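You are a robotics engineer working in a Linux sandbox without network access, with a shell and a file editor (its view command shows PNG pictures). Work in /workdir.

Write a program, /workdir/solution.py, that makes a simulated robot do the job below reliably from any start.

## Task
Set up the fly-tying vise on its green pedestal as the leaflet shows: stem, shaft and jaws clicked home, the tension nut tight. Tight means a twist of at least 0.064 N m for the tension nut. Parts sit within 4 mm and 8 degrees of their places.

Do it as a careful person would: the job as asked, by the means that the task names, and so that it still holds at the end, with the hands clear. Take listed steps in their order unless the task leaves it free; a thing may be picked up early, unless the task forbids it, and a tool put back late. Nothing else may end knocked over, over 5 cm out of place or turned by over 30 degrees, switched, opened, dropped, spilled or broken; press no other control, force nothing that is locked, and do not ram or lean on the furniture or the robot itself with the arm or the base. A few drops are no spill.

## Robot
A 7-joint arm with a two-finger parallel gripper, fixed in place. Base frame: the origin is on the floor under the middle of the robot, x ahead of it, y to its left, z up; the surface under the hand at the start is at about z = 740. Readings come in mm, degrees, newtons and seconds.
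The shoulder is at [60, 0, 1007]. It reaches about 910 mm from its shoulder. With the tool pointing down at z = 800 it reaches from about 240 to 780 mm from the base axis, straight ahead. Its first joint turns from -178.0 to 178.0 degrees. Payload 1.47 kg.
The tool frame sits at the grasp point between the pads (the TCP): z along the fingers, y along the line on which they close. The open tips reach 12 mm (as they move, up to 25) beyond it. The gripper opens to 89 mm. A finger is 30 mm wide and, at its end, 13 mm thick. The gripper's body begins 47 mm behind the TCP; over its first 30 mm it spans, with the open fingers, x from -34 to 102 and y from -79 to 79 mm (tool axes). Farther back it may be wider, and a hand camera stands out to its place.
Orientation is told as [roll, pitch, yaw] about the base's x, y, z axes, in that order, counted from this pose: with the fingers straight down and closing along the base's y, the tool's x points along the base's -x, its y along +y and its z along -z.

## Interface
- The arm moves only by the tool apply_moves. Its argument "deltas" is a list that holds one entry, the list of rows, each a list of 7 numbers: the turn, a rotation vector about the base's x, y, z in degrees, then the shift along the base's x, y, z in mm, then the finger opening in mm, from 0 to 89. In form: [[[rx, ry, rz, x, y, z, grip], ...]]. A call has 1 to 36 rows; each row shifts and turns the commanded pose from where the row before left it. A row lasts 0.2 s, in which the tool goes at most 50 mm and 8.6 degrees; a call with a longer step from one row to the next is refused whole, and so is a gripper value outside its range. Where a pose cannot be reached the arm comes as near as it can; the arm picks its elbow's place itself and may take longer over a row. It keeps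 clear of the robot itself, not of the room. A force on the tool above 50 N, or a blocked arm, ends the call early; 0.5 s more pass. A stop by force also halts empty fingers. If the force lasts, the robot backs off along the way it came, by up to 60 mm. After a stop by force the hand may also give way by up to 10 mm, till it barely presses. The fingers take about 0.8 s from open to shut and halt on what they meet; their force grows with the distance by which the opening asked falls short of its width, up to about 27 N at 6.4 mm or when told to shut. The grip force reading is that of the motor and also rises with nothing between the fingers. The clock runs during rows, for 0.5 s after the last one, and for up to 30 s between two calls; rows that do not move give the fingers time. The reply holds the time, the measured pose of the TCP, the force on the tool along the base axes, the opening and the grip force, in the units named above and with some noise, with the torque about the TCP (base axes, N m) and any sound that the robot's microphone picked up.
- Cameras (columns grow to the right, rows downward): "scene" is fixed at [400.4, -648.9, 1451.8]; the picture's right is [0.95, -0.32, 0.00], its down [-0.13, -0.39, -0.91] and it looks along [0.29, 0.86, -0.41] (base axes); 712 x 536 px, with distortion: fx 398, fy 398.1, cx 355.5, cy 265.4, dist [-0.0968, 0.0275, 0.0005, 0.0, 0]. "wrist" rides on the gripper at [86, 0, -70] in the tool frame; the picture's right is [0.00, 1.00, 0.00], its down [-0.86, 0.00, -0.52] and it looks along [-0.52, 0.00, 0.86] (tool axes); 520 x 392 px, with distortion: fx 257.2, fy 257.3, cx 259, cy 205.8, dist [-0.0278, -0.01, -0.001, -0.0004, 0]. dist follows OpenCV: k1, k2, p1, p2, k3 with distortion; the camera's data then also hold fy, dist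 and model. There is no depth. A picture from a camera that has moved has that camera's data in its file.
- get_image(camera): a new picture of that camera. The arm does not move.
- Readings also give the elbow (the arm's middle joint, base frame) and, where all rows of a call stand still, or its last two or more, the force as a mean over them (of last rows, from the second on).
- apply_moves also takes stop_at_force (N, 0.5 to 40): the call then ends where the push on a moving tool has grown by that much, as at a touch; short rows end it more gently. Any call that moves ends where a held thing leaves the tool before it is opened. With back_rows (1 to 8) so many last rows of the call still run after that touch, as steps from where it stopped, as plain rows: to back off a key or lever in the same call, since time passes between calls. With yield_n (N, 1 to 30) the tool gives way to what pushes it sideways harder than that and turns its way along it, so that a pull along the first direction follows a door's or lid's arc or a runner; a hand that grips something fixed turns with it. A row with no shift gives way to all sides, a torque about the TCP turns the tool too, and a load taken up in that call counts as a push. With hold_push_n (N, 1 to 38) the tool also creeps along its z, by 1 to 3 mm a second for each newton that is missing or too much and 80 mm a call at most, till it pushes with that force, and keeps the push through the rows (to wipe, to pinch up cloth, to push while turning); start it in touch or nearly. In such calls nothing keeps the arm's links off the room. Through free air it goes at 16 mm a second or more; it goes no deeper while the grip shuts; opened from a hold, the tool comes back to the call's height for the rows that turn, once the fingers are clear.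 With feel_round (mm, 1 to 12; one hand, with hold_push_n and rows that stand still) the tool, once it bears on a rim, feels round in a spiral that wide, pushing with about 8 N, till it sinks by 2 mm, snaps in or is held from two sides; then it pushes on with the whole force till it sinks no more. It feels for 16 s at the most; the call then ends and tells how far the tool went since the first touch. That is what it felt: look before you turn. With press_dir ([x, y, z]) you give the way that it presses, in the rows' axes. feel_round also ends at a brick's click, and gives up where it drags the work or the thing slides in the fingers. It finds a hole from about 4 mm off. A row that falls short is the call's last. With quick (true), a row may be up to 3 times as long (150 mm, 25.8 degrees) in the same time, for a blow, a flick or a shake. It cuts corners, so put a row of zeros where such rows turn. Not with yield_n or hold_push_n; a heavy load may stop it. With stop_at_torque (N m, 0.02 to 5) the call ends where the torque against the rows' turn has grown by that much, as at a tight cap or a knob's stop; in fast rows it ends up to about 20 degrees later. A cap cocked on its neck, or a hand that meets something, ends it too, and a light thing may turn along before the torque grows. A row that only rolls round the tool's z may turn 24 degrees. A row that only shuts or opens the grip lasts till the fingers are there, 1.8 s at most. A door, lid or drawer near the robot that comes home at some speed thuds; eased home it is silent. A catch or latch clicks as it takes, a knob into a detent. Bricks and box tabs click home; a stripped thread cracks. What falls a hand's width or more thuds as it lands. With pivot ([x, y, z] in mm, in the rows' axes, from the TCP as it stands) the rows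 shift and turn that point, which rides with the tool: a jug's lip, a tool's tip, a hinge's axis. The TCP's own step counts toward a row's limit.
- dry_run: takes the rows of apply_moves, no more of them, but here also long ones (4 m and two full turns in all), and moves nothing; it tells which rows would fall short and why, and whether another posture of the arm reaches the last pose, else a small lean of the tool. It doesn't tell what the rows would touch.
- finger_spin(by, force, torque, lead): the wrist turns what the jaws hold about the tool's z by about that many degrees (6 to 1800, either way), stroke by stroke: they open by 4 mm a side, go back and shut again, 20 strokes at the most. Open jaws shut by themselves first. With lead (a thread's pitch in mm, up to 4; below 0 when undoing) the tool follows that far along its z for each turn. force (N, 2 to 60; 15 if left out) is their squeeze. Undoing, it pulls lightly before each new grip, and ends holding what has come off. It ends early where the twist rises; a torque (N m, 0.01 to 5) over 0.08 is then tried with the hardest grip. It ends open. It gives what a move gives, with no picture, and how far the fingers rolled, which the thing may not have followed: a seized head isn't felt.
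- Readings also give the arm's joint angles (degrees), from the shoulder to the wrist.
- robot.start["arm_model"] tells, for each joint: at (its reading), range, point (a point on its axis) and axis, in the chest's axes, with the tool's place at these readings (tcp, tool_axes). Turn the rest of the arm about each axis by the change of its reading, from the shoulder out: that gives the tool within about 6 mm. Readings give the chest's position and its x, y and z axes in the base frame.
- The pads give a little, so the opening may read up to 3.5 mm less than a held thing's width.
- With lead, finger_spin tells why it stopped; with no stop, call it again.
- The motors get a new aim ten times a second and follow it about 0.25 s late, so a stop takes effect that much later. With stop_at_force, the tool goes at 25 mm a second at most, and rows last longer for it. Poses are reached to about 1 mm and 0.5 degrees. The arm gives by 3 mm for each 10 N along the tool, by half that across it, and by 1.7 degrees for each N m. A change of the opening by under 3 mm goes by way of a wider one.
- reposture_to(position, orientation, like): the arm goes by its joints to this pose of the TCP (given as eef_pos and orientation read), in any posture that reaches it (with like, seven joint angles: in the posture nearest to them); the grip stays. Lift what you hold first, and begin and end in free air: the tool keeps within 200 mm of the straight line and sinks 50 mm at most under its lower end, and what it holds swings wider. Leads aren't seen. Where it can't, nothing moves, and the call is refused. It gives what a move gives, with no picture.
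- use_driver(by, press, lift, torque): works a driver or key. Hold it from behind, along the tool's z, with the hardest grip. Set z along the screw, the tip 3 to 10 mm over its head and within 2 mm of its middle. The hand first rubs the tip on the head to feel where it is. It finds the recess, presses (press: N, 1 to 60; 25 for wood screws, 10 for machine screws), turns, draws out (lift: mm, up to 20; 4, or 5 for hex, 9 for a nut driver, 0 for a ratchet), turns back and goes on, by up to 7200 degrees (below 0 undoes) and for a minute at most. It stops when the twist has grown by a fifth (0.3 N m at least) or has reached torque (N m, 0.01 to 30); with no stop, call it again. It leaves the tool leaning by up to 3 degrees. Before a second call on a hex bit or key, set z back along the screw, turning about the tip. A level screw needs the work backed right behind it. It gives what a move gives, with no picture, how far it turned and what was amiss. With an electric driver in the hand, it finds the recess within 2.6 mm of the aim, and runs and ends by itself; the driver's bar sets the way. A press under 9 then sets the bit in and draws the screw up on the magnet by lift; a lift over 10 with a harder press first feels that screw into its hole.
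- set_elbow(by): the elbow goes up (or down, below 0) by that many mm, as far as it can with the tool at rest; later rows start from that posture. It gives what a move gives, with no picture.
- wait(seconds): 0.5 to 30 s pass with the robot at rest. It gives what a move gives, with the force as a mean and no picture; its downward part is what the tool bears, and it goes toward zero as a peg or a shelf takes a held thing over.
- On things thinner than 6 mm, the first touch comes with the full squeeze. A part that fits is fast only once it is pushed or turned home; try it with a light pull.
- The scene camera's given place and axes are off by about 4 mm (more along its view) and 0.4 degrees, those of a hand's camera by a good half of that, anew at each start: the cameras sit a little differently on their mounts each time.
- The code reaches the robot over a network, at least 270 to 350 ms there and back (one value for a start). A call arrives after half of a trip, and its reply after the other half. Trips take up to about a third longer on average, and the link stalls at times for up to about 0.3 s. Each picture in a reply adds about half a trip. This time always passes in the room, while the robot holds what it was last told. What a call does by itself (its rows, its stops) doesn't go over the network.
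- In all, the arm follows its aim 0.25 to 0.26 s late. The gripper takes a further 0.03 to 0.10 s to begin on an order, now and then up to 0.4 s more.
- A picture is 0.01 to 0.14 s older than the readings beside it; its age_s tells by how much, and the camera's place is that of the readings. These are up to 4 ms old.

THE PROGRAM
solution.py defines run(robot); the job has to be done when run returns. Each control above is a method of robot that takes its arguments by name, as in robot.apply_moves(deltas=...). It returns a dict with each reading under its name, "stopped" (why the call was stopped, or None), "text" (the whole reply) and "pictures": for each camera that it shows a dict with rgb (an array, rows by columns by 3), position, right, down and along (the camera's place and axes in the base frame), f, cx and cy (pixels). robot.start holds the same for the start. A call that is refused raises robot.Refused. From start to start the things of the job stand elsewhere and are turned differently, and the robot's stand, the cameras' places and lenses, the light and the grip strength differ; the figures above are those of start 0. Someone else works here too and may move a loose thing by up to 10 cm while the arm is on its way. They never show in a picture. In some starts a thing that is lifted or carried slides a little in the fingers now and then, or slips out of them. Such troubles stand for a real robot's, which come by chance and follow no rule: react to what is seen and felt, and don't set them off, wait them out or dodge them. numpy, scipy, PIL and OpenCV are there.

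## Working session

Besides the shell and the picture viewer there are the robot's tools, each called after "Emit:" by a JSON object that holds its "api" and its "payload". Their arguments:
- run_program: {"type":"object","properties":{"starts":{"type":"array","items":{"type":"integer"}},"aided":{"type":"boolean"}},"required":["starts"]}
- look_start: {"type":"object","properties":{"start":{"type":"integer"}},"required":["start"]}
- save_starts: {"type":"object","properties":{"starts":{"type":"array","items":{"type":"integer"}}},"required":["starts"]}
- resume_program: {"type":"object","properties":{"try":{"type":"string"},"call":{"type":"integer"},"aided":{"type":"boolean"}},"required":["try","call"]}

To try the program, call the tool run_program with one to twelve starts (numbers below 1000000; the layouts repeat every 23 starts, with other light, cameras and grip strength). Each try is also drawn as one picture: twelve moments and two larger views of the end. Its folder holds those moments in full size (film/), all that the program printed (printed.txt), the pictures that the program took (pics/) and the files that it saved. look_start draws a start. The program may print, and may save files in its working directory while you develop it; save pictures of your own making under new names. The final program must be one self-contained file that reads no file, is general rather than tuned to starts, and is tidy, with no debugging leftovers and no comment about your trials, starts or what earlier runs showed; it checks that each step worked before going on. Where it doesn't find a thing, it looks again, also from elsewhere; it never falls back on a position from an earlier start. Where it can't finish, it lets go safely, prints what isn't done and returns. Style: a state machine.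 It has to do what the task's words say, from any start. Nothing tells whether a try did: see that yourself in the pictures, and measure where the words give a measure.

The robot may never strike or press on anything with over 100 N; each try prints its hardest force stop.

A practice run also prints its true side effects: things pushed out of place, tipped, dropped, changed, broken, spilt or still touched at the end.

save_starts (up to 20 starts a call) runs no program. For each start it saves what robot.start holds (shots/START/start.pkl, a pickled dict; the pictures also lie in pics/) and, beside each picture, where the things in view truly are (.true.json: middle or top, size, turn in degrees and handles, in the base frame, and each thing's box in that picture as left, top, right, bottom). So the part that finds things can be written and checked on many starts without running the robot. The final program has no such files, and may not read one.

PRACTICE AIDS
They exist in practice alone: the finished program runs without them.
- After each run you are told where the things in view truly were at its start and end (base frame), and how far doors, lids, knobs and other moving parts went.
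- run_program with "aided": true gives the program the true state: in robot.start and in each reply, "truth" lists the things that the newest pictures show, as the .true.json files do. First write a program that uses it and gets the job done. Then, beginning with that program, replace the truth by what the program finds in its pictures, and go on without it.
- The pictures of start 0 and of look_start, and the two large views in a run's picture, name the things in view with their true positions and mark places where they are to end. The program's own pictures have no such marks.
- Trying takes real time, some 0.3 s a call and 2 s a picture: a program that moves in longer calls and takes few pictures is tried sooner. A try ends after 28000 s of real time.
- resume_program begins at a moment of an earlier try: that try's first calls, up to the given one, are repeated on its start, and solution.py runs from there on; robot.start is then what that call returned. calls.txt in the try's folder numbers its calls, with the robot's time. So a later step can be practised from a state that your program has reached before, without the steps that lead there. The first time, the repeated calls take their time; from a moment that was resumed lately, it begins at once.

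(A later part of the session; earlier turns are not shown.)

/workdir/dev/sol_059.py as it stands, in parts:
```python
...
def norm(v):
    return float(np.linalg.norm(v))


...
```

```bash
cd /workdir; sed -n 305,450p src/j_job.py; ls runs/059_start311/pics | sed -n '300,420p' | tr '\n' ' '; cat dev/sheet.py
```

```text
    def calibrate(self):
        """Corrects the camera's mount, and with it the pedestal's pose, in close pictures."""
        world, at = self.world, self.world.poses["pedestal"]
        pictures = self.look_at("pedestal", apply(at, (10, 0, 25)), 150, 4)
        pictures += self.look_at("pedestal", apply(at, SOCKET), 105)
        screens, fits = world.screens(at[:3, 3], ("pedestal",)), []
        for mount in (self.arm.mount.copy(), CAMERA_MOUNT):
            self.arm.mount[:] = mount
            fits.append((fit(PEDESTAL, at, FLAT, pictures, screens, ROUGH + FINE, True), self.arm.mount.copy()))
        match, self.arm.mount[:] = max(fits, key=lambda pair: pair[0].score)
        if match.score < 0.42:
            self.arm.mount[:], world.cloth = CAMERA_MOUNT, None
            raise Setback("the pedestal is not where it was")
        world.move("pedestal", match.at)
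        self.stale = False
        return self.choose

    # States: one part -------------------------------------------------------

    def choose(self):
        pending = [part for part in PARTS.values() if part.name not in self.world.mounted]
        if self.loose and not self.load:
            self.unchecked = self.loose[0]
        if self.unchecked and not self.load:
            self.part, self.parking = self.unchecked, False
            return self.check
        if self.in_the_way and not self.load:
            return self.make_room
        if not pending:
            self.part = None
            return self.inspect
        if not self.load:
            self.parking = bool(self.to_park)
            self.part = PARTS[self.to_park[0]] if self.parking else pending[0]
            if not self.parking and self.part.name == "stem" and not self.turned:
                return self.turn_pedestal
        return self.aim

    def aim(self):
        """Measures the thing onto which the part goes, where it first meets it."""
        world, part = self.world, self.part
        while self.stale:
            self.sight_pedestal()
        if part.base != "pedestal" and part.base in world.mounted and not self.parking:
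            goal, way = world.goal(part)
            cloud = apply(world.poses[part.base], world.shapes[part.base].cloud)
            entry = cloud[np.linalg.norm(cloud - goal[:3, 3] + part.depth * way, axis=1).argmin()]
            self.sight_mounted(part.base, entry + 10 * way)
        return self.plan if self.load else self.find

    def find(self):
        world, part = self.world, self.part
        if part.name not in world.poses:
            return self.hunt
        middle = apply(world.poses[part.name], part.shape.middle)
        pictures = self.look_at(part.name, middle, 95 + 0.7 * part.shape.radius)
        for name, board in BOARDS.items():
            if cdist(apply(world.poses[name], board.cloud), [apply(world.poses[part.name], part.mark)]).min() < 45:
                screens = world.screens(middle, (name,))
                match = fit(board, world.poses[name], (2, 2, 0.01, 0.01, 0.01, 0.3), pictures, screens)
                if match.score > 0.3:
                    world.move(name, match.at)
        match = close_match(part, world, pictures)
        self.last_seen[part.name] = middle
        if match.score < max(0.36 - 0.01 * self.visits["find", part], 0.26):
            if match.score < 0.24:
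                world.blanks.append((part.name, apply(world.poses[part.name], part.mark)))
            world.drop(part.name)
            return self.hunt
        world.put(part.name, part.shape, match.at)
        return self.find if norm(apply(match.at, part.shape.middle) - middle) > 15 else self.plan

    def hunt(self):
        """Looks round the place where the part was last seen; now and then also on the vise."""
        world, name = self.world, self.part.name
        if name in self.last_seen:
            spot = vec(*self.last_seen.pop(name)[:2], TABLE + 10)
            pictures = self.look_at(name, spot, 215 + self.part.shape.radius, 5, (0, 15, 30))
            find_parts([name], pictures, world, CELLS[np.linalg.norm(CELLS - spot, axis=2) < 190], True)
        if name in world.poses:
            return self.find
        may_be_on = name in world.handled and (self.part.way[2] < 0 or self.visits["put_on", self.part])
        if may_be_on and not self.parking and self.visits["hunt", self.part] % 3 == 2:
            self.suppose(world.goal(self.part)[0])
            return self.check
        return self.survey

    def plan(self):
        """Plans to put the part on; else to make room for that, or to lay it elsewhere."""
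        world, part = self.world, self.part
        choice = [self.grasp] if self.load else choices(world, part)
        if self.load and (self.loose or self.unchecked or (self.setbacks[part] % 3 == 2 and part.name != PLATE)):
            self.parking = True
        self.transfer = None if self.parking else plan_fitting(world, part, choice)
        if not self.transfer and not self.load:
            if part.name in world.handled and not self.parking and self.want_room(can_fit):
                return self.make_room
            if not can_take(world, part):
                return self.free_part
            if not self.parking and not any(self.swings.values()) and not can_place(world, part):
                return self.clear_away(blocker(world, part, can_place, world.goal(part)[0][:3, 3]))
        if not self.transfer:
            self.parking = True
            restless = part.name == "jaws" and self.visits["lay_down", part] % 3 == 2
            self.transfer = plan_parking(world, part, choice, [world.poses["pedestal"]] + self.avoid, restless)
        if not self.transfer:
            raise Setback("there is no place to lay it")
        self.grasp = self.transfer.grasp
        return self.carry if self.load else self.take

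    def free_part(self):
        """Plans what to do about a part that lies where the hand cannot take it."""
        world, part = self.world, self.part
        if self.want_room(can_take):
            return self.make_room
        self.stroke = plan_stroke(world, part, self.visits["slide", part] % 2 == 0)
        if self.stroke:
            return self.slide
        name = blocker(world, part, can_take, apply(world.poses[part.name], part.mark))
        return self.make_room if not name and self.want_room(plan_stroke) else self.clear_away(name)

    def clear_away(self, name):
        if not name or name in self.to_park:
            raise Setback("the hand has no room for it")
        self.to_park.insert(0, name)
        return self.choose

    def slide(self):
        arm, name, (tool, above, step, pressing) = self.arm, self.part.name, self.stroke
        arm.fingers(STROKE_OPENING)
        self.travel(above)
        self.exit = arm.aim
        self.world.misses.append(finger_tips(tool, STROKE_OPENING))     # no stroke is tried twice
        if not arm.move(shift(5 * pressing * Z) @ tool, 3, 4):
            raise Setback("the fingers met something on their way")
        if pressing:
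            if arm.move(shift(-3 * Z) @ tool, 0.7, 2):
                arm.push(-Z, 2, 8)
            arm.wipe(step, 4)
        else:
            arm.move(shift(step) @ tool, 3, 6)
        self.world.move(name, shift((arm.tool - tool)[:3, 3] * (1, 1, 0)) @ self.world.poses[name])
        self.exit = shift(30 * Z) @ arm.aim
        self.back_out()
        return self.find

1459_wrist.png 1461_wrist.json 1461_wrist.png 1463_wrist.json 1463_wrist.png 1466_wrist.json 1466_wrist.png 1470_wrist.json 1470_wrist.png 1473_wrist.json 1473_wrist.png 1475_wrist.json 1475_wrist.png 1477_wrist.json 1477_wrist.png 147_wrist.json 147_wrist.png 1480_wrist.json 1480_wrist.png 1482_wrist.json 1482_wrist.png 1484_wrist.json 1484_wrist.png 1486_wrist.json 1486_wrist.png 1489_wrist.json 1489_wrist.png 1493_wrist.json 1493_wrist.png 1498_wrist.json 1498_wrist.png 1504_wrist.json 1504_wrist.png 1509_wrist.json 1509_wrist.png 1511_wrist.json 1511_wrist.png 1514_wrist.json 1514_wrist.png 1517_wrist.json 1517_wrist.png 1523_wrist.json 1523_wrist.png 1527_wrist.json 1527_wrist.png 1529_wrist.json 1529_wrist.png 1531_wrist.json 1531_wrist.png 1533_wrist.json 1533_wrist.png 1535_wrist.json 1535_wrist.png 1537_wrist.json 1537_wrist.png 1540_wrist.json 1540_wrist.png 1544_wrist.json 1544_wrist.png 1546_wrist.json 1546_wrist.png 1548_wrist.json 1548_wrist.png 1550_wrist.json 1550_wrist.png 1552_wrist.json 1552_wrist.png 1554_wrist.json 1554_wrist.png 1556_wrist.json 1556_wrist.png 1558_wrist.json 1558_wrist.png 1562_wrist.json 1562_wrist.png 1568_wrist.json 1568_wrist.png 1571_wrist.json 1571_wrist.png 1574_wrist.json 1574_wrist.png 1577_wrist.json 1577_wrist.png 157_wrist.json 157_wrist.png 1583_wrist.json 1583_wrist.png 1588_wrist.json 1588_wrist.png 1591_wrist.json 1591_wrist.png 1595_wrist.json 1595_wrist.png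 1597_wrist.json 1597_wrist.png 159_wrist.json 159_wrist.png 1600_wrist.json 1600_wrist.png 1604_wrist.json 1604_wrist.png 1608_wrist.json 1608_wrist.png 1614_wrist.json 1614_wrist.png 1616_wrist.json 1616_wrist.png 1619_wrist.json 1619_wrist.png 1621_wrist.json 1621_wrist.png 1623_wrist.json 1623_wrist.png 1625_wrist.json 1625_wrist.png 1628_wrist.json 1628_wrist.png 162_wrist.json 162_wrist.png 1630_wrist.json 1630_wrist.png import sys,glob,cv2,numpy as np
d,a,b=sys.argv[1],int(sys.argv[2]),int(sys.argv[3])
fs=sorted((int(f.split('/')[-1].split('_')[0]),f) for f in glob.glob(d+'/pics/*_wrist.png'))
ims=[]
for n,f in fs:
    if a<=n<=b:
        im=cv2.resize(cv2.imread(f)[::-1,::-1].copy(),(390,294),interpolation=cv2.INTER_AREA); cv2.putText(im,str(n),(4,18),0,.6,(0,255,255),2); ims.append(im)
while len(ims)%4: ims.append(ims[0]*0)
cv2.imwrite('/tmp/sheet.png',np.vstack([np.hstack(ims[i:i+4]) for i in range(0,len(ims),4)]))
```

```bash
cd /workdir; grep -n "def pull" -A22 src/f_plan.py; grep -n "HOLDERS" -B2 -A16 src/d_parts.py | head -90; cat src/e_arm.py; ls runs/059_start311 runs/059_start311/film
```

```text
79:    def pull(self, name):
80-        """The move that frees a part of its holder."""
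81-        return -HOLDERS[name][2] * self.poses[name][:3, 0] if self.in_holder(name) else np.zeros(3)
82-
83-    def cloud(self, skip=()):
84-        if skip not in self.cache:
85-            clouds = [apply(self.poses[name], shape.cloud) for name, shape in self.shapes.items() if name not in skip]
86-            self.cache[skip] = np.asfortranarray(np.vstack(clouds + [np.zeros((1, 3))]))
87-        return self.cache[skip]
88-
89-    def level(self, points, grow=0.0):
90-        """The height of what lies under each point: table, board or pedestal."""
91-        heights = np.full(len(points), self.floor)
92-        for name, (length, width, top) in SLABS.items():
93-            if name in self.poses:
94-                x, y = np.abs((points - self.poses[name][:3, 3]) @ self.poses[name][:3, :2]).T
95-                heights[(x < length / 2 + grow) & (y < width / 2 + grow)] = max(self.floor, TABLE + top)
96-        return heights
97-
98-    def height(self, shape, at):
99-        """How far a thing's lowest point is above what lies under it."""
100-        cloud = apply(at, shape.cloud)
101-        return (cloud[:, 2] - self.level(cloud, -2)).min()
261-}
262-# The boards' holders: where a part sits in one, and how far it is drawn out before it can be lifted.
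263:HOLDERS = {"stem": ("stem board", shift(-95, 94.5, 0), 0), "sight plate": ("stem board", shift(-20.5, 104.6, 0), 0),
264-           "head": ("head board", shift(-87, 84.5, 29), 0), "shaft": ("head board", shift(33, 84.8, 37.6), 0),
265-           "tension nut": ("head board", shift(-36.6, -40, 8.5), 0), "jaws": ("head board", shift(-34.3, 14.5, 8.3), 19)}
266-
267-
268-def leaflet_shape():
269-    """The leaflet on its stand, from the middle of its lower edge; it leans back along y."""
270-    shape = Shape(10)
271-    shape.box((0, 1, 148.5), (420, 2, 297), at=turn(X, -30))
272-    shape.cloud = np.array([(x, s / 2, s * 0.866) for x in range(-210, 211, 12) for s in range(0, 301, 12)], float)
273-    return shape
274-
275-
276-LEAFLET = leaflet_shape()
277-CLICKING = ("stem", "shaft", "jaws")
278-CUP, FUNNEL, CRADLE = "stacker cup", "stacker funnel", "bobbin cradle"
279-SIGHT_ARM, PLATE, NUT = "sight arm", "sight plate", "tension nut"
# ---------------------------------------------------------------------------
# The robot's controls.
# ---------------------------------------------------------------------------

CREEP = 1.3     # how far a gentle push goes in one row


class Setback(Exception):
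    """A step that did not work out and may be tried again."""


class NoWay(Setback):
    """A move that could not begin."""


def floats(values):
    return [float(value) for value in values]


class Arm:
    def __init__(self, robot):
        self.robot = robot
        self.mount = CAMERA_MOUNT.copy()
        self.grip = min(WIDE_OPEN, robot.start["opening"])
        self.clicks = 0     # the catches that were heard to take, and not to let go again
        self.note(robot.start)

    def note(self, reply, aim=None, trust=0.0):
        """Takes in a reply. The tool's pose is a blend of the joint angles, the
        pose reading and, as far as it is trusted, the pose that was asked for."""
        self.stopped = reply["stopped"] or ""
        self.joints = vec(*reply["joint angles"])
        self.opening = reply["opening"]
        self.clicks += reply["text"].count("snap") - reply["text"].count("pop")
        axes = Rotation.from_euler("xyz", reply["orientation"], degrees=True).as_matrix() @ TOOL_DOWN
        self.tool = blend(forward(self.joints)[0], pose(reply["eef_pos"], axes), 0.2)
        self.aim = self.tool if aim is None or self.stopped else aim
        if gap(self.tool, self.aim)[0] < 1.5:
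            self.tool = blend(self.tool, self.aim, trust)
        if "left the tool" in self.stopped:
            raise Setback("it slipped out of the fingers")

    def rows(self, row, count, **options):
        return self.robot.apply_moves(deltas=[[floats([*row, self.grip])] * int(count)], **options)

    def jump(self, joints):
        """Goes to a posture by the joints."""
        aim = forward(joints)[0]
        with warnings.catch_warnings():
            warnings.simplefilter("ignore")     # for a level hand more than one set of angles will do
            angles = Rotation.from_matrix(aim[:3, :3] @ TOOL_DOWN).as_euler("xyz", degrees=True)
        try:
            reply = self.robot.reposture_to(position=floats(aim[:3, 3]), orientation=floats(angles),
                                            like=floats(joints))
        except self.robot.Refused as refusal:
            raise NoWay(f"the arm refused a move ({refusal})")
        self.note(reply, aim, 0.7)
        if self.stopped:
            raise Setback(f"a move was stopped ({self.stopped})")
        if np.abs(forward(self.joints)[1] - forward(joints)[1]).max() > 40:
            raise Setback("the arm took another posture")

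    def move(self, target, step, force):
        """Goes straight to a pose in rows of that length. Tells whether it got
        there without meeting that force."""
        distance, twist = gap(self.aim, target)
        count = min(36, int(max(distance / step, twist / 2)) + 1)
        row = np.r_[rotvec(target @ inverse(self.aim)), target[:3, 3] - self.aim[:3, 3]] / count
        self.note(self.rows(row, count, stop_at_force=force), target, 0.3)
        return not self.stopped

    def push(self, way, force, length, **options):
        """Creeps along way for about that length, with no more than that force."""
        count = np.clip(length / CREEP + 3, 4, 36)
        self.note(self.rows(np.zeros(6), count, press_dir=floats(way), hold_push_n=force, **options))

    def wipe(self, step, force):
        """Goes along a level surface while it presses down with that force."""
        calls = int(norm(step) / 80) + 1
        for _ in range(calls):
            self.note(self.rows(np.r_[0, 0, 0, step / calls / 30], 30, press_dir=floats(-Z), hold_push_n=force))

    def spin(self, angle, torque):
        """Screws on what is between the fingers, and tells whether it got that tight.
        The hand follows less than the thread's pitch, so that it pulls rather than pushes."""
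        self.note(self.robot.finger_spin(by=angle, force=15, torque=torque, lead=0.3))
        self.grip = min(self.opening, WIDE_OPEN)
        return "torque asked for" in self.stopped

    def fingers(self, opening):
        opening = float(np.clip(opening, 0, WIDE_OPEN))
        if abs(opening - self.grip) > 0.5:
            self.grip = opening
            self.note(self.rows(np.zeros(6), 1), self.aim, 0.3)

    def rest(self):
        self.note(self.robot.wait(seconds=0.5))

    def look(self):
        shot = self.robot.get_image(camera="wrist")["pictures"]["wrist"]
        return Picture(shot, self.tool, self.mount, self.opening)
runs/059_start311:
calls.txt
film
film.png
pics
printed.txt
solution.py

runs/059_start311/film:
00_0s.png
01_106s.png
02_172s.png
03_344s.png
04_547s.png
05_933s.png
06_1151s.png
07_1581s.png
08_1947s.png
09_2681s.png
10_3129s.png
11_3660s.png
```

```bash
cd /workdir; python dev/sheet.py runs/059_start311 1150 1290; python -c "
import cv2; im=cv2.imread('/tmp/sheet.png'); print(im.shape); cv2.imwrite('/tmp/sheet.png', cv2.resize(im,None,fx=0.8,fy=0.8,interpolation=cv2.INTER_AREA))"
```

```text
(2058, 1560, 3)
```

View /tmp/sheet.png

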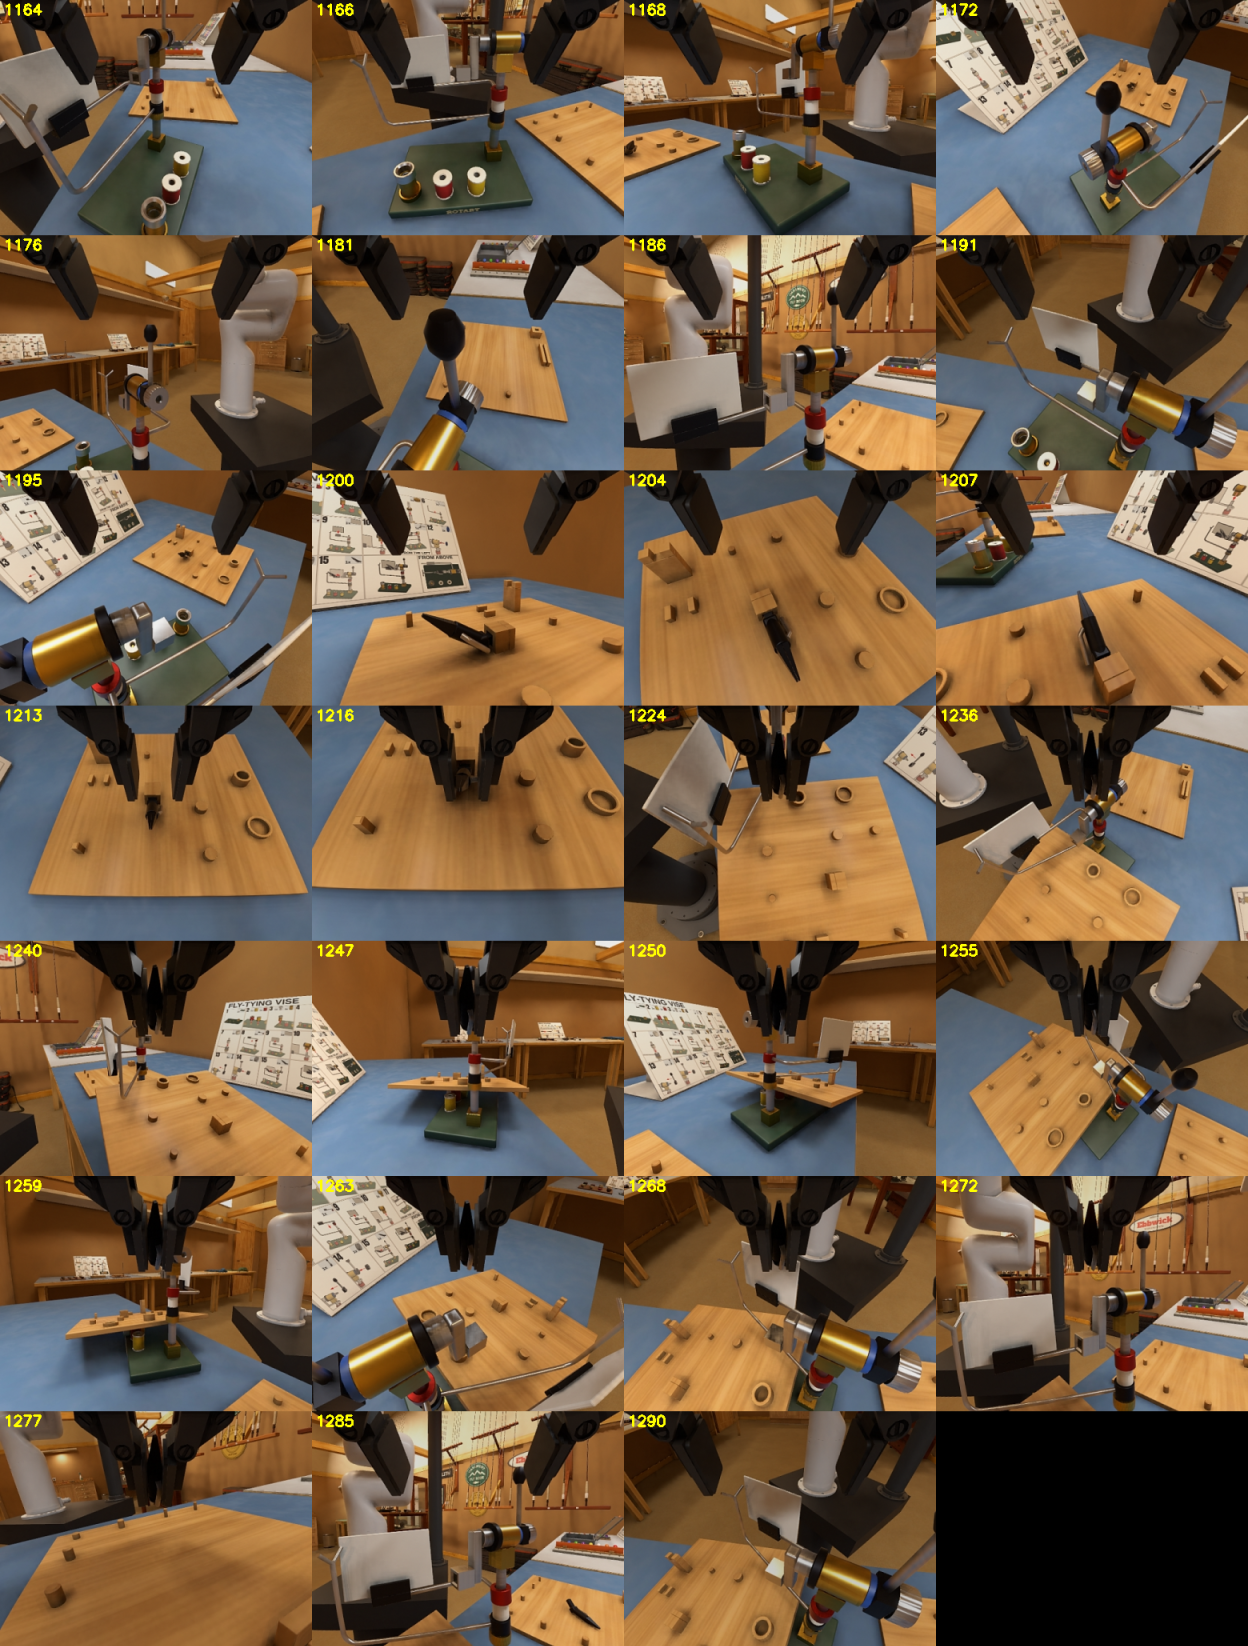

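```bash
cd /workdir; cmp solution.py dev/sol_059.py && echo same; cat > solution.py <<'E'
import numpy as np
from scipy.spatial.transform import Rotation
TOOL_DOWN = np.diag([-1.0, 1, -1])
def show(tag, r):
    print(tag, r["eef_pos"], r["orientation"], r["contact_force"], r.get("moment"), r["opening"], r["stopped"])
    for t in r.get("truth") or []:
        s = str(t)
        if "head parts" in s or "jaw" in s: print("    ", s[:200])
def run(robot):
    r = robot.start; show("start", r)
    R = Rotation.from_euler("xyz", r["orientation"], degrees=True).as_matrix() @ TOOL_DOWN
    d = np.cross(R[:, 1], [0, 0, 1.0]); d /= np.linalg.norm(d)
    if d @ R[:, 0] < 0: d = -d
    print(R.round(3), d)
    show("wait", robot.wait(seconds=0.5))
    show("pull", robot.apply_moves(deltas=[[[0, 0, 0, *map(float, d * 1.9), 0]] * 10], stop_at_force=8))
    show("wait", robot.wait(seconds=0.5))
    show("img", robot.get_image(camera="wrist"))
    show("lift", robot.apply_moves(deltas=[[[0, 0, 0, 0, 0, 3, 0]] * 14], stop_at_force=8))
    show("wait", robot.wait(seconds=0.5))
    show("img", robot.get_image(camera="wrist"))
E
grep -n "class Imprint" -A40 src/c_vision.py; grep -n "^def rate" -A25 src/c_vision.py;  grep -n "^def scattered" -A8 src/*.py; grep -n "^def search" -A14 src/*.py; grep -n "LIFT =" src/*
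```

```text
same
241:class Imprint:
242-    """The edges of a held part, just where one picture shows them."""
243-
244-    def __init__(self, shape, at, picture):
245-        self.points, pixels, self.normals = visible_edges(shape, at, picture)
246-        offsets, weights = picture.peaks(pixels, self.normals, 4)
247-        best = (weights * np.exp(-0.5 * (offsets / 2.5) ** 2)).argmax(1)[:, None]
248-        self.shifts = np.take_along_axis(offsets, best, 1) * self.normals
249-        self.weights = np.take_along_axis(weights, best, 1)
250-
251-    def agreement(self, motion, picture):
252-        """The share of the edges that another picture shows where this motion takes them."""
253-        points = apply(motion, self.points)
254-        offsets, weights = picture.peaks(picture.project(points)[0] + self.shifts, self.normals, 2)
255-        found = (np.minimum(weights, self.weights) * np.exp(-0.5 * (offsets / 0.8) ** 2)).max(1)
256-        return found @ picture.shows(points) / self.weights.sum()
186:def rate(shape, poses, pictures, slack):
187-    """How well the shape's edges agree with the pictures in each of the poses,
188-    if they may be off by the slack."""
189-    total, count = np.zeros(len(poses)), np.full(len(poses), 0.3)
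190-    middles = poses[:, :3, :3] @ shape.middle + poses[:, :3, 3]
191-    for picture in pictures:
192-        distances = np.linalg.norm(middles - picture.eye, axis=1)
193-        chosen = np.flatnonzero(picture.shows(middles) & (distances < 480))
194-        if not len(chosen):
195-            continue
196-        edges = picture.edge_map(int(np.clip(round(slack * picture.focal[0] / distances[chosen].mean()), 0, 6)))
197-        for some in np.array_split(chosen, len(chosen) // 1000 + 1):
198-            local = (inverse(picture.camera) @ poses[some]).astype(np.float32)
199-            axes = local[:, :3, :3]
200-            sights = np.einsum("nij,ni->nj", poses[some, :3, :3], picture.eye - middles[some]).astype(np.float32)
201-            outlines = shape.outlines[(sights @ SIGHTS.T).argmax(1)]
202-            points, tangents = axes @ outlines[:, :3] + local[:, :3, 3:], axes @ outlines[:, 3:]
203-            rays = points[:, :2] / np.maximum(points[:, 2:], 1)
204-            along = tangents[:, :2] - rays * tangents[:, 2:]
205-            normal = (np.arctan2(along[:, 0], -along[:, 1]) * np.float32(8 / np.pi) + np.float32(8.5)).astype(int) & 7
206-            column, row = (np.clip(rays[:, k] * float(picture.focal[k]) + float(picture.centre[k] + 0.5), 0,
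207-                                   float(picture.size[k] - 1)).astype(int) for k in (0, 1))
208-            seen, weight = picture.clear[row, column], np.minimum(1, 300 / distances[some]) ** 2
209-            total[some] += weight * (edges[row, column, normal] * seen).mean(1) / 255
210-            count[some] += weight * seen.mean(1)
211-    return total / count
src/c_vision.py:228:def scattered(poses, offsets):
src/c_vision.py-229-    """Each of the poses shifted by each of the offsets."""
src/c_vision.py-230-    result = np.repeat(np.array(poses)[:, None], len(offsets), 1)
src/c_vision.py-231-    result[..., :3, 3] += offsets
src/c_vision.py-232-    return result.reshape(-1, 4, 4)
src/c_vision.py-233-
src/c_vision.py-234-
src/c_vision.py-235-def search(shape, guess, reach, turns, pictures, step=2.0):
src/c_vision.py-236-    """The best level shift within reach, with the best of the turns."""
src/c_vision.py:235:def search(shape, guess, reach, turns, pictures, step=2.0):
src/c_vision.py-236-    """The best level shift within reach, with the best of the turns."""
src/c_vision.py-237-    poses = scattered([turn(Z, angle, guess[:3, 3]) @ guess for angle in turns], grid(reach, step))
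src/c_vision.py-238-    return poses[rate(shape, poses, pictures, step / 2).argmax()]
src/c_vision.py-239-
src/c_vision.py-240-
src/c_vision.py-241-class Imprint:
src/c_vision.py-242-    """The edges of a held part, just where one picture shows them."""
src/c_vision.py-243-
src/c_vision.py-244-    def __init__(self, shape, at, picture):
src/c_vision.py-245-        self.points, pixels, self.normals = visible_edges(shape, at, picture)
src/c_vision.py-246-        offsets, weights = picture.peaks(pixels, self.normals, 4)
src/c_vision.py-247-        best = (weights * np.exp(-0.5 * (offsets / 2.5) ** 2)).argmax(1)[:, None]
src/c_vision.py-248-        self.shifts = np.take_along_axis(offsets, best, 1) * self.normals
src/c_vision.py-249-        self.weights = np.take_along_axis(weights, best, 1)
src/f_plan.py:8:LIFT = 45.0
```

Emit:
{"api": "resume_program", "payload": {"try": "059_start311", "call": 1150, "aided": true}}

```text
start 311: the program crashed; ended at 2132 s after 0 calls; force stops 0; side effects: vise jaws is still touched; picture: runs/060_start311/film.png
truly, at the start (base frame, mm): vise pedestal middle [423.0, 247.0, 759.0], turned 103.0 degrees; thread spool middle [475.0, 484.0, 754.0], turned 125.0 degrees; thread spool middle [143.0, 620.0, 754.0], turned 36.0 degrees; stacker cup middle [684.0, -20.0, 764.0], turned 112.0 degrees; stacker funnel middle [573.0, 314.0, 758.0], turned 51.0 degrees; stop collar middle [511.0, 419.0, 745.0], turned -161.0 degrees; bobbin cradle middle [236.0, 431.0, 792.0], turned -48.0 degrees; spacer sleeve middle [481.0, 532.0, 748.0], turned -165.0 degrees; sight plate arm middle [278.0, 512.0, 759.0], turned 132.0 degrees; sight plate middle [309.0, 559.0, 779.0], turned -48.0 degrees; vise head middle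 [682.0, 227.0, 769.0], turned -131.0 degrees; friction washer middle [370.0, 110.0, 742.0], turned 111.0 degrees; crank handle middle [760.0, 43.0, 754.0], turned -176.0 degrees; vise stem middle [252.0, 608.0, 824.0], turned -48.0 degrees; rotary shaft middle [779.0, 142.0, 770.0], turned -131.0 degrees; tension nut middle [638.0, 99.0, 761.0], turned -41.0 degrees
truly, at the end (base frame, mm): vise pedestal middle [409.0, 236.0, 759.0], turned 115.0 degrees; thread spool middle [448.0, 230.0, 770.0], turned 120.0 degrees; thread spool middle [432.0, 267.0, 770.0], turned 13.0 degrees; stacker cup middle [464.0, 193.0, 772.0], turned 147.0 degrees; stop collar middle [371.0, 274.0, 821.0], turned -178.0 degrees; bobbin cradle middle [402.0, 211.0, 869.0], turned 116.0 degrees; spacer sleeve middle [371.0, 274.0, 849.0], turned -172.0 degrees; sight plate arm middle [376.0, 216.0, 864.0], turned 115.0 degrees; sight plate middle [374.0, 162.0, 890.0], turned -64.0 degrees; vise head middle [372.0, 273.0, 912.0], turned 25.0 degrees; friction washer middle [588.0, 614.0, 749.0], turned 58.0 degrees; crank handle middle [413.0, 227.0, 762.0], turned -149.0 degrees; vise stem middle [371.0, 274.0, 832.0], turned -65.0 degrees; rotary shaft middle [381.0, 252.0, 904.0], turned 25.0 degrees; tension nut middle [641.0, 97.0, 761.0], turned -41.0 degrees; vise jaw middle [663.0, 146.0, 768.0], turned -133.0 degrees
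Traceback (most recent call last):
  File "solution.py", line 10, in run
    r = robot.start; show("start", r)
                     ~~~~^^^^^^^^^^^^
  File "solution.py", line 5, in show
    print(tag, r["eef_pos"], r["orientation"], r["contact_force"], r.get("moment"), r["opening"], r["stopped"])
               ~^^^^^^^^^^^
KeyError: 'eef_pos'
```

```bash
cd /workdir; sed -i 's/r = robot.start; show("start", r)/r = robot.wait(seconds=0.5); show("start", r)/; s/print(tag, r\["eef_pos"\].*/print(tag, [r.get(k) for k in ("eef_pos", "orientation", "contact_force", "moment", "opening", "stopped")])/' solution.py
```

```text
(no output)
```

Emit:
{"api": "resume_program", "payload": {"try": "059_start311", "call": 1150, "aided": true}}

```text
start 311: the program ran to its end; ended at 2145 s after 8 calls; force stops 0; side effects: vise jaws is still touched; picture: runs/061_start311/film.png
truly, at the start (base frame, mm): vise pedestal middle [423.0, 247.0, 759.0], turned 103.0 degrees; thread spool middle [475.0, 484.0, 754.0], turned 125.0 degrees; thread spool middle [143.0, 620.0, 754.0], turned 36.0 degrees; stacker cup middle [684.0, -20.0, 764.0], turned 112.0 degrees; stacker funnel middle [573.0, 314.0, 758.0], turned 51.0 degrees; stop collar middle [511.0, 419.0, 745.0], turned -161.0 degrees; bobbin cradle middle [236.0, 431.0, 792.0], turned -48.0 degrees; spacer sleeve middle [481.0, 532.0, 748.0], turned -165.0 degrees; sight plate arm middle [278.0, 512.0, 759.0], turned 132.0 degrees; sight plate middle [309.0, 559.0, 779.0], turned -48.0 degrees; vise head middle [682.0, 227.0, 769.0], turned -131.0 degrees; friction washer middle [370.0, 110.0, 742.0], turned 111.0 degrees; crank handle middle [760.0, 43.0, 754.0], turned -176.0 degrees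; vise stem middle [252.0, 608.0, 824.0], turned -48.0 degrees; rotary shaft middle [779.0, 142.0, 770.0], turned -131.0 degrees; tension nut middle [638.0, 99.0, 761.0], turned -41.0 degrees
truly, at the end (base frame, mm): vise pedestal middle [409.0, 236.0, 759.0], turned 115.0 degrees; thread spool middle [448.0, 230.0, 770.0], turned 120.0 degrees; thread spool middle [432.0, 267.0, 770.0], turned 13.0 degrees; stacker cup middle [464.0, 193.0, 772.0], turned 147.0 degrees; stop collar middle [371.0, 274.0, 821.0], turned -178.0 degrees; bobbin cradle middle [402.0, 211.0, 869.0], turned 116.0 degrees; spacer sleeve middle [371.0, 274.0, 849.0], turned -172.0 degrees; sight plate arm middle [376.0, 216.0, 864.0], turned 115.0 degrees; sight plate middle [374.0, 162.0, 890.0], turned -64.0 degrees; vise head middle [372.0, 273.0, 912.0], turned 25.0 degrees; friction washer middle [588.0, 614.0, 749.0], turned 58.0 degrees; crank handle middle [413.0, 227.0, 762.0], turned -149.0 degrees; vise stem middle [371.0, 274.0, 832.0], turned -65.0 degrees; rotary shaft middle [381.0, 252.0, 904.0], turned 25.0 degrees; tension nut middle [631.0, 102.0, 792.0], turned -40.0 degrees; vise jaw middle [651.0, 154.0, 810.0], turned -137.0 degrees
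start [[661.5, 148.1, 782.7], [0.3, -0.9, -40.7], [0.0, 0.0, 0.0], [0.02, 0.02, -0.02], 17.9, None]
     {'name': 'vise jaw', 'centre': [663.0, 146.0, 768.0], 'size': [19.0, 38.0, 62.0], 'yaw': -133.0, 'tilt': 93, 'foot_top_z': [747.0, 789.0]}
[[-0.758  0.652  0.015]
 [ 0.652  0.758 -0.006]
 [-0.016  0.005 -1.   ]] [-0.75818796  0.65203605 -0.        ]
wait [[661.5, 148.1, 782.7], [0.3, -0.9, -40.7], [-0.3, -0.6, -0.2], [-0.02, 0.05, -0.07], 17.9, None]
     {'name': 'vise jaw', 'centre': [663.0, 146.0, 768.0], 'size': [19.0, 38.0, 62.0], 'yaw': -133.0, 'tilt': 93, 'foot_top_z': [747.0, 789.0]}
pull [[648.6, 160.4, 781.9], [0.4, -0.9, -40.5], [0.1, 0.3, 0.3], [0.01, 0.02, 0.04], 17.9, None]
     {'name': 'vise jaw', 'centre': [649.0, 157.0, 768.0], 'size': [19.0, 38.0, 62.0], 'yaw': -133.0, 'tilt': 93, 'foot_top_z': [747.0, 789.0]}
wait [[648.7, 160.1, 781.9], [0.4, -0.9, -40.5], [0.5, 0.9, -0.5], [0.03, 0.0, 0.02], 17.9, None]
     {'name': 'vise jaw', 'centre': [650.0, 157.0, 768.0], 'size': [19.0, 38.0, 62.0], 'yaw': -133.0, 'tilt': 93, 'foot_top_z': [747.0, 789.0]}
img [None, None, None, None, None, None]
     {'name': 'vise jaw', 'centre': [650.0, 157.0, 768.0], 'size': [19.0, 38.0, 62.0], 'yaw': -133.0, 'tilt': 93, 'foot_top_z': [747.0, 789.0]}
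lift [[646.2, 157.7, 823.3], [0.3, -1.0, -40.4], [0.6, 0.5, -5.0], [0.01, 0.1, -0.01], 17.5, None]
     {'name': 'vise jaw', 'centre': [650.0, 155.0, 810.0], 'size': [19.0, 38.0, 62.0], 'yaw': -137.0, 'tilt': 80, 'foot_top_z': [785.0, 835.0]}
wait [[648.2, 157.5, 823.3], [0.3, -1.0, -40.4], [-0.5, 0.0, -5.5], [0.03, 0.11, 0.02], 17.5, None]
     {'name': 'vise jaw', 'centre': [651.0, 154.0, 810.0], 'size': [19.0, 38.0, 62.0], 'yaw': -137.0, 'tilt': 80, 'foot_top_z': [785.0, 835.0]}
img [None, None, None, None, None, None]
     {'name': 'vise jaw', 'centre': [651.0, 154.0, 810.0], 'size': [19.0, 38.0, 62.0], 'yaw': -137.0, 'tilt': 80, 'foot_top_z': [785.0, 835.0]}
```

```bash
cd /workdir; cp solution.py dev/probe_061.py; cp dev/sol_059.py solution.py; cat runs/061_start311/printed.txt; ls runs/061_start311/pics | tail
```

```text
start [[661.5, 148.1, 782.7], [0.3, -0.9, -40.7], [0.0, 0.0, 0.0], [0.02, 0.02, -0.02], 17.9, None]
     {'name': 'vise jaw', 'centre': [663.0, 146.0, 768.0], 'size': [19.0, 38.0, 62.0], 'yaw': -133.0, 'tilt': 93, 'foot_top_z': [747.0, 789.0]}
[[-0.758  0.652  0.015]
 [ 0.652  0.758 -0.006]
 [-0.016  0.005 -1.   ]] [-0.75818796  0.65203605 -0.        ]
wait [[661.5, 148.1, 782.7], [0.3, -0.9, -40.7], [-0.3, -0.6, -0.2], [-0.02, 0.05, -0.07], 17.9, None]
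     {'name': 'vise jaw', 'centre': [663.0, 146.0, 768.0], 'size': [19.0, 38.0, 62.0], 'yaw': -133.0, 'tilt': 93, 'foot_top_z': [747.0, 789.0]}
pull [[648.6, 160.4, 781.9], [0.4, -0.9, -40.5], [0.1, 0.3, 0.3], [0.01, 0.02, 0.04], 17.9, None]
     {'name': 'vise jaw', 'centre': [649.0, 157.0, 768.0], 'size': [19.0, 38.0, 62.0], 'yaw': -133.0, 'tilt': 93, 'foot_top_z': [747.0, 789.0]}
wait [[648.7, 160.1, 781.9], [0.4, -0.9, -40.5], [0.5, 0.9, -0.5], [0.03, 0.0, 0.02], 17.9, None]
     {'name': 'vise jaw', 'centre': [650.0, 157.0, 768.0], 'size': [19.0, 38.0, 62.0], 'yaw': -133.0, 'tilt': 93, 'foot_top_z': [747.0, 789.0]}
img [None, None, None, None, None, None]
     {'name': 'vise jaw', 'centre': [650.0, 157.0, 768.0], 'size': [19.0, 38.0, 62.0], 'yaw': -133.0, 'tilt': 93, 'foot_top_z': [747.0, 789.0]}
lift [[646.2, 157.7, 823.3], [0.3, -1.0, -40.4], [0.6, 0.5, -5.0], [0.01, 0.1, -0.01], 17.5, None]
     {'name': 'vise jaw', 'centre': [650.0, 155.0, 810.0], 'size': [19.0, 38.0, 62.0], 'yaw': -137.0, 'tilt': 80, 'foot_top_z': [785.0, 835.0]}
wait [[648.2, 157.5, 823.3], [0.3, -1.0, -40.4], [-0.5, 0.0, -5.5], [0.03, 0.11, 0.02], 17.5, None]
     {'name': 'vise jaw', 'centre': [651.0, 154.0, 810.0], 'size': [19.0, 38.0, 62.0], 'yaw': -137.0, 'tilt': 80, 'foot_top_z': [785.0, 835.0]}
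img [None, None, None, None, None, None]
     {'name': 'vise jaw', 'centre': [651.0, 154.0, 810.0], 'size': [19.0, 38.0, 62.0], 'yaw': -137.0, 'tilt': 80, 'foot_top_z': [785.0, 835.0]}
1218_wrist.json
1218_wrist.png
1223_wrist.json
1223_wrist.png
1226_wrist.json
1226_wrist.png
```

```bash
cd /workdir; grep -n "pull" src/*.py | cut -c1-170; grep -n "def jaws" -A14 src/d_parts.py; grep -n "def head_board" -A18 src/d_parts.py; for d in runs/059_start* runs/058_start31[2-5]; do echo $d $(stat -c %y $d/solution.py | cut -c12-19) $(ls -tr --time-style=+%T -l $d/pics | sed -n '2p;$p' | awk '{print $6}') $(wc -l < $d/calls.txt); done; nproc
```

```text
src/c_vision.py:159:            pull = np.c_[normals * picture.focal, -(normals * (pixels - picture.centre)).sum(1)] / depth[:, None]
src/c_vision.py:160:            pull = pull @ axes.T
src/c_vision.py:162:            row[:, :6] = np.c_[pull, np.radians(np.cross(points - apply(at, pivot), pull))]
src/c_vision.py:163:            row[:, 6:12] = -np.c_[pull @ axes, np.radians(np.cross(points - picture.eye, pull)) @ axes]
src/c_vision.py:164:            row[:, 12 + 3 * k:15 + 3 * k] = -pull
src/e_arm.py:85:        The hand follows less than the thread's pitch, so that it pulls rather than pushes."""
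src/f_plan.py:79:    def pull(self, name):
src/h_grasp.py:114:def pick_posture(world, tool, width, pull):
src/h_grasp.py:122:    found = reachable(world, tool, [tool @ shift(0, 0, -LIFT), shift(pull + LIFT * Z) @ tool])
src/h_grasp.py:147:        poses, without, pull = world.poses[part.name] @ part.twins, world.without(part.name), world.pull(part.name)
src/h_grasp.py:150:                              if (found := pick_posture(world, tool, grasp.width, pull)) and all(
src/h_grasp.py:151:                                  without.hand_room(shift(pull + up * Z) @ tool, grasp.width, SHUT_MARGINS) >= 0
src/h_grasp.py:157:    raised = shift(world.pull(part.name) + LIFT * Z) @ world.poses[part.name]
src/i_drag.py:3:# the shaft. It is too heavy to lift; pulled sideways at a handle, it swings
src/j_job.py:461:        pull = world.pull(part.name)
src/j_job.py:465:        self.exit = shift(pull + LIFT * Z) @ arm.aim
src/j_job.py:466:        if (pull.any() and not arm.move(shift(pull) @ arm.aim, 2, 8)) or not arm.move(self.exit, 3, 8):
runs/059_start301 04:51:57 00:00:00 00:00:00 1280
runs/059_start302 04:52:46 00:00:00 00:00:00 1284
runs/059_start303 04:52:45 00:00:00 00:00:00 1341
runs/059_start304 04:52:50 00:00:00 00:00:00 1261
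runs/059_start305 04:52:22 00:00:00 00:00:00 1227
runs/059_start306 04:52:22 00:00:00 00:00:00 1184
runs/059_start307 04:52:00 00:00:00 00:00:00 1398
runs/059_start308 04:52:50 00:00:00 00:00:00 1514
runs/059_start309 04:52:25 00:00:00 00:00:00 1063
runs/059_start310 04:52:26 00:00:00 00:00:00 1194
runs/059_start311 04:51:57 00:00:00 00:00:00 1884
runs/059_start345 04:51:57 00:00:00 00:00:00 1367
runs/058_start312 03:41:24 00:00:00 00:00:00 1259
runs/058_start313 03:41:01 00:00:00 00:00:00 1226
runs/058_start314 03:40:42 00:00:00 00:00:00 1503
runs/058_start315 03:41:01 00:00:00 00:00:00 1552
2
```

```bash
cd /workdir; grep -n -i "jaw" src/d_parts.py | cut -c1-200; grep -n "jaws_shape\|def jaw" -A12 src/d_parts.py | head -30; grep -n "BOARDS =" -B22 src/d_parts.py | cut -c1-170; sed -n 108,160p src/h_grasp.py
```

```text
200:def jaw():
212:    return Part("jaws", "black", shape, shift(AXLE + (-49.1, 0, -30.4)), X, 14, pinches, base="shaft",
225:    jaw())}
265:           "tension nut": ("head board", shift(-36.6, -40, 8.5), 0), "jaws": ("head board", shift(-34.3, 14.5, 8.3), 19)}
277:CLICKING = ("stem", "shaft", "jaws")
200:def jaw():
201-    shape = slab(slab(Shape(), -5.9, 0, 10.6, -5.3, 5.3), 0, 14, 7.5, -3.75, 3.75)
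202-    shape.rod((-4, 0, 0), (-26.4, 0, 15.2), 5.85, rims="e").rod((-26.4, 0, 15.2), (-45.8, 0, 28.4), 4.5, 0.7, edges=False)
203-    shape.rod((-19, -10, 9), (-1, -10.5, -2), 1.7, edges=False)
204-    up = vec(0.563, 0, 0.827)
205-    for i, j in ((1, 1), (1, -1), (-1, 1), (-1, -1)):
206-        shape.line(vec(-26.4, 0, 15.2) + 4.45 * i * Y + 4.25 * j * up, vec(-45.8, 0, 28.4) + i * Y + 1.2 * j * up)
207-    pinches = [Pinch((-8, -3.1, 1), (-27, -3.1, 13), Y, 17.9, -Z, 0, 21),
208-               Pinch((-10, -3.1, 4.1), (-19, -3.1, 10.2), Y, 17.9, -Z, 0.8, 6, 4),
209-               Pinch((-10, 0, 4.1), (-26, 0, 15), up, 11.7, Y, 0.5, 12, 4)]
210-    pinches += [Pinch((-19, 0, 10.2), (-26.4, 0, 15.2), roll @ Y, 11.7, roll @ -up, 0.6, 5, 4)
211-                for roll in [rotation(np.cross(up, Y) * angle) for angle in range(0, 180, 20)]]
212-    return Part("jaws", "black", shape, shift(AXLE + (-49.1, 0, -30.4)), X, 14, pinches, base="shaft",
232-    for peg in (RED_PEG, YELLOW_PEG):
233-        shape.rod(peg, peg + 17.7 * Z, 2.85, rims="s").rod(peg + 17.7 * Z, peg + 19.5 * Z, 2.85, 1.4, edges=False)
234-    shape.tube(RING, RING + 7 * Z, 12.8, 10)
235-    shape.spacing = 5
236-    return shape.loop([(a * (length / 2 - 1), b * (width / 2 - 1), height - 1)
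237-                       for a, b in ((1, 1), (1, -1), (-1, -1), (-1, 1))])
238-
239-
240-def board_shape(pegs, blocks):
241-    """A board with its top at z = 0: pegs as x, y, radius, height, blocks as x, y, size."""
242-    half = BOARD_SIDE / 2
243-    shape = Shape(6).loop([(half, half, 0), (half, -half, 0), (-half, -half, 0), (-half, half, 0)])
244-    shape.cloud = shape.creases[:, :3]
245-    shape.spacing = 2
246-    for x, y, radius, height in pegs:
247-        shape.rod((x, y, 0), (x, y, height), radius, rims="e")
248-    for x, y, size in blocks:
249-        shape.box((x, y, size[2] / 2), size)
250-    return shape
251-
252-
253-PEDESTAL = pedestal_shape()
254:BOARDS = {
def doubt(world, tool, width):
    """How near the finger tips are to where they have failed before."""
    tips = finger_tips(tool, width)
    return sum(max(0, 3 - cdist(tips, other).min(1).mean() / 4) for other in world.misses)


def pick_posture(world, tool, width, pull):
    """The cost of grasping with this pose, and the posture that starts it."""
    if tool[2, 2] > 0.02 or abs(tool[2, 1]) > 0.6:
        return None
    opening, room = min(width + FINGER_PLAY, WIDE_OPEN), 2.0
    for stop in [tool @ shift(0, 0, -back) for back in (0, 12, 28, LIFT)]:
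        if (room := min(room, world.hand_room(stop, opening))) < 0:
            return None
    found = reachable(world, tool, [tool @ shift(0, 0, -LIFT), shift(pull + LIFT * Z) @ tool])
    return found and (found[0] + (2 - room) / 4 + doubt(world, tool, width), found[1])


def place_posture(world, tool, width, way, lead, shorts):
    """The cost of putting a part on along way, the posture that starts it, and
    how far short of home the part must be let go. A short below zero asks for room to spare."""
    if tool[2, 2] > 0.3:
        return None
    opening = min(width + FINGER_PLAY, WIDE_OPEN)
    lowest = apply(tool, box_corners(hand_boxes(opening)).reshape(-1, 3))[:, 2].min()
    for short in (short for short in shorts if lowest - short * way[2] > TABLE):
        end = shift(-short * way) @ tool
        if world.hand_room(end, opening) >= 0 and world.hand_room(end, width, SHUT_MARGINS) >= 0:
            stops = [shift(-back * way) @ tool for back in np.linspace(lead, short, 5)[:-1]]
            stops += [end @ shift(0, 0, -back) for back in (25, LIFT)]
            found = all(world.hand_room(stop, opening) >= 0 for stop in stops) and reachable(
                world, end, [stops[0], stops[-1]])
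            return (found[0] + max(short, 0) / 40, found[1], max(short, 0)) if found else None
    return None


def picks(world, part, grasp):
    """The ways to take the part with this grasp: cost, first posture and the part's pose."""
    if grasp not in world.cache:
        poses, without, pull = world.poses[part.name] @ part.twins, world.without(part.name), world.pull(part.name)
        lowest = (poses[:, 2, :3] @ grasp.corners.T).min(1) + poses[:, 2, 3]
        world.cache[grasp] = [(*found, at) for at in poses[lowest > TABLE] for tool in [at @ grasp.tool]
                              if (found := pick_posture(world, tool, grasp.width, pull)) and all(
                                  without.hand_room(shift(pull + up * Z) @ tool, grasp.width, SHUT_MARGINS) >= 0
                                  for up in (0, 15, 30, LIFT))]
    return world.cache[grasp]


def can_lift(world, part):
    raised = shift(world.pull(part.name) + LIFT * Z) @ world.poses[part.name]
    return world.without(part.name).load_room(part.shape, raised) >= 0
```

View /workdir/runs/061_start311/film.png

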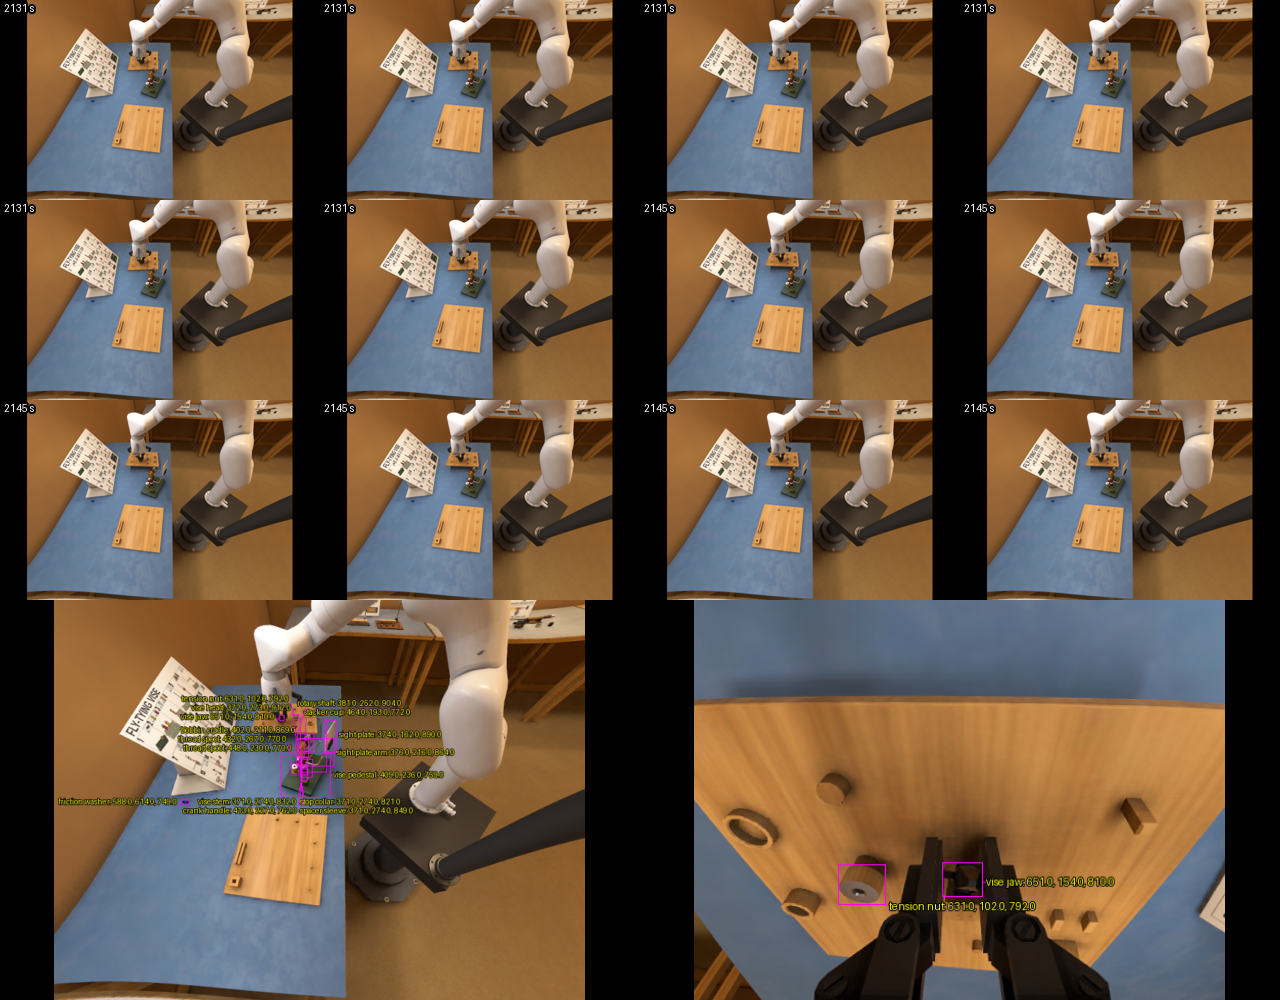

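```bash
cd /workdir; python -c "
import cv2,numpy as np
cv2.imwrite('/tmp/sheet.png',np.hstack([cv2.imread(f'runs/061_start311/pics/{n}_wrist.png') for n in (1218,1223,1226)]))"
```

```text
(no output)
```

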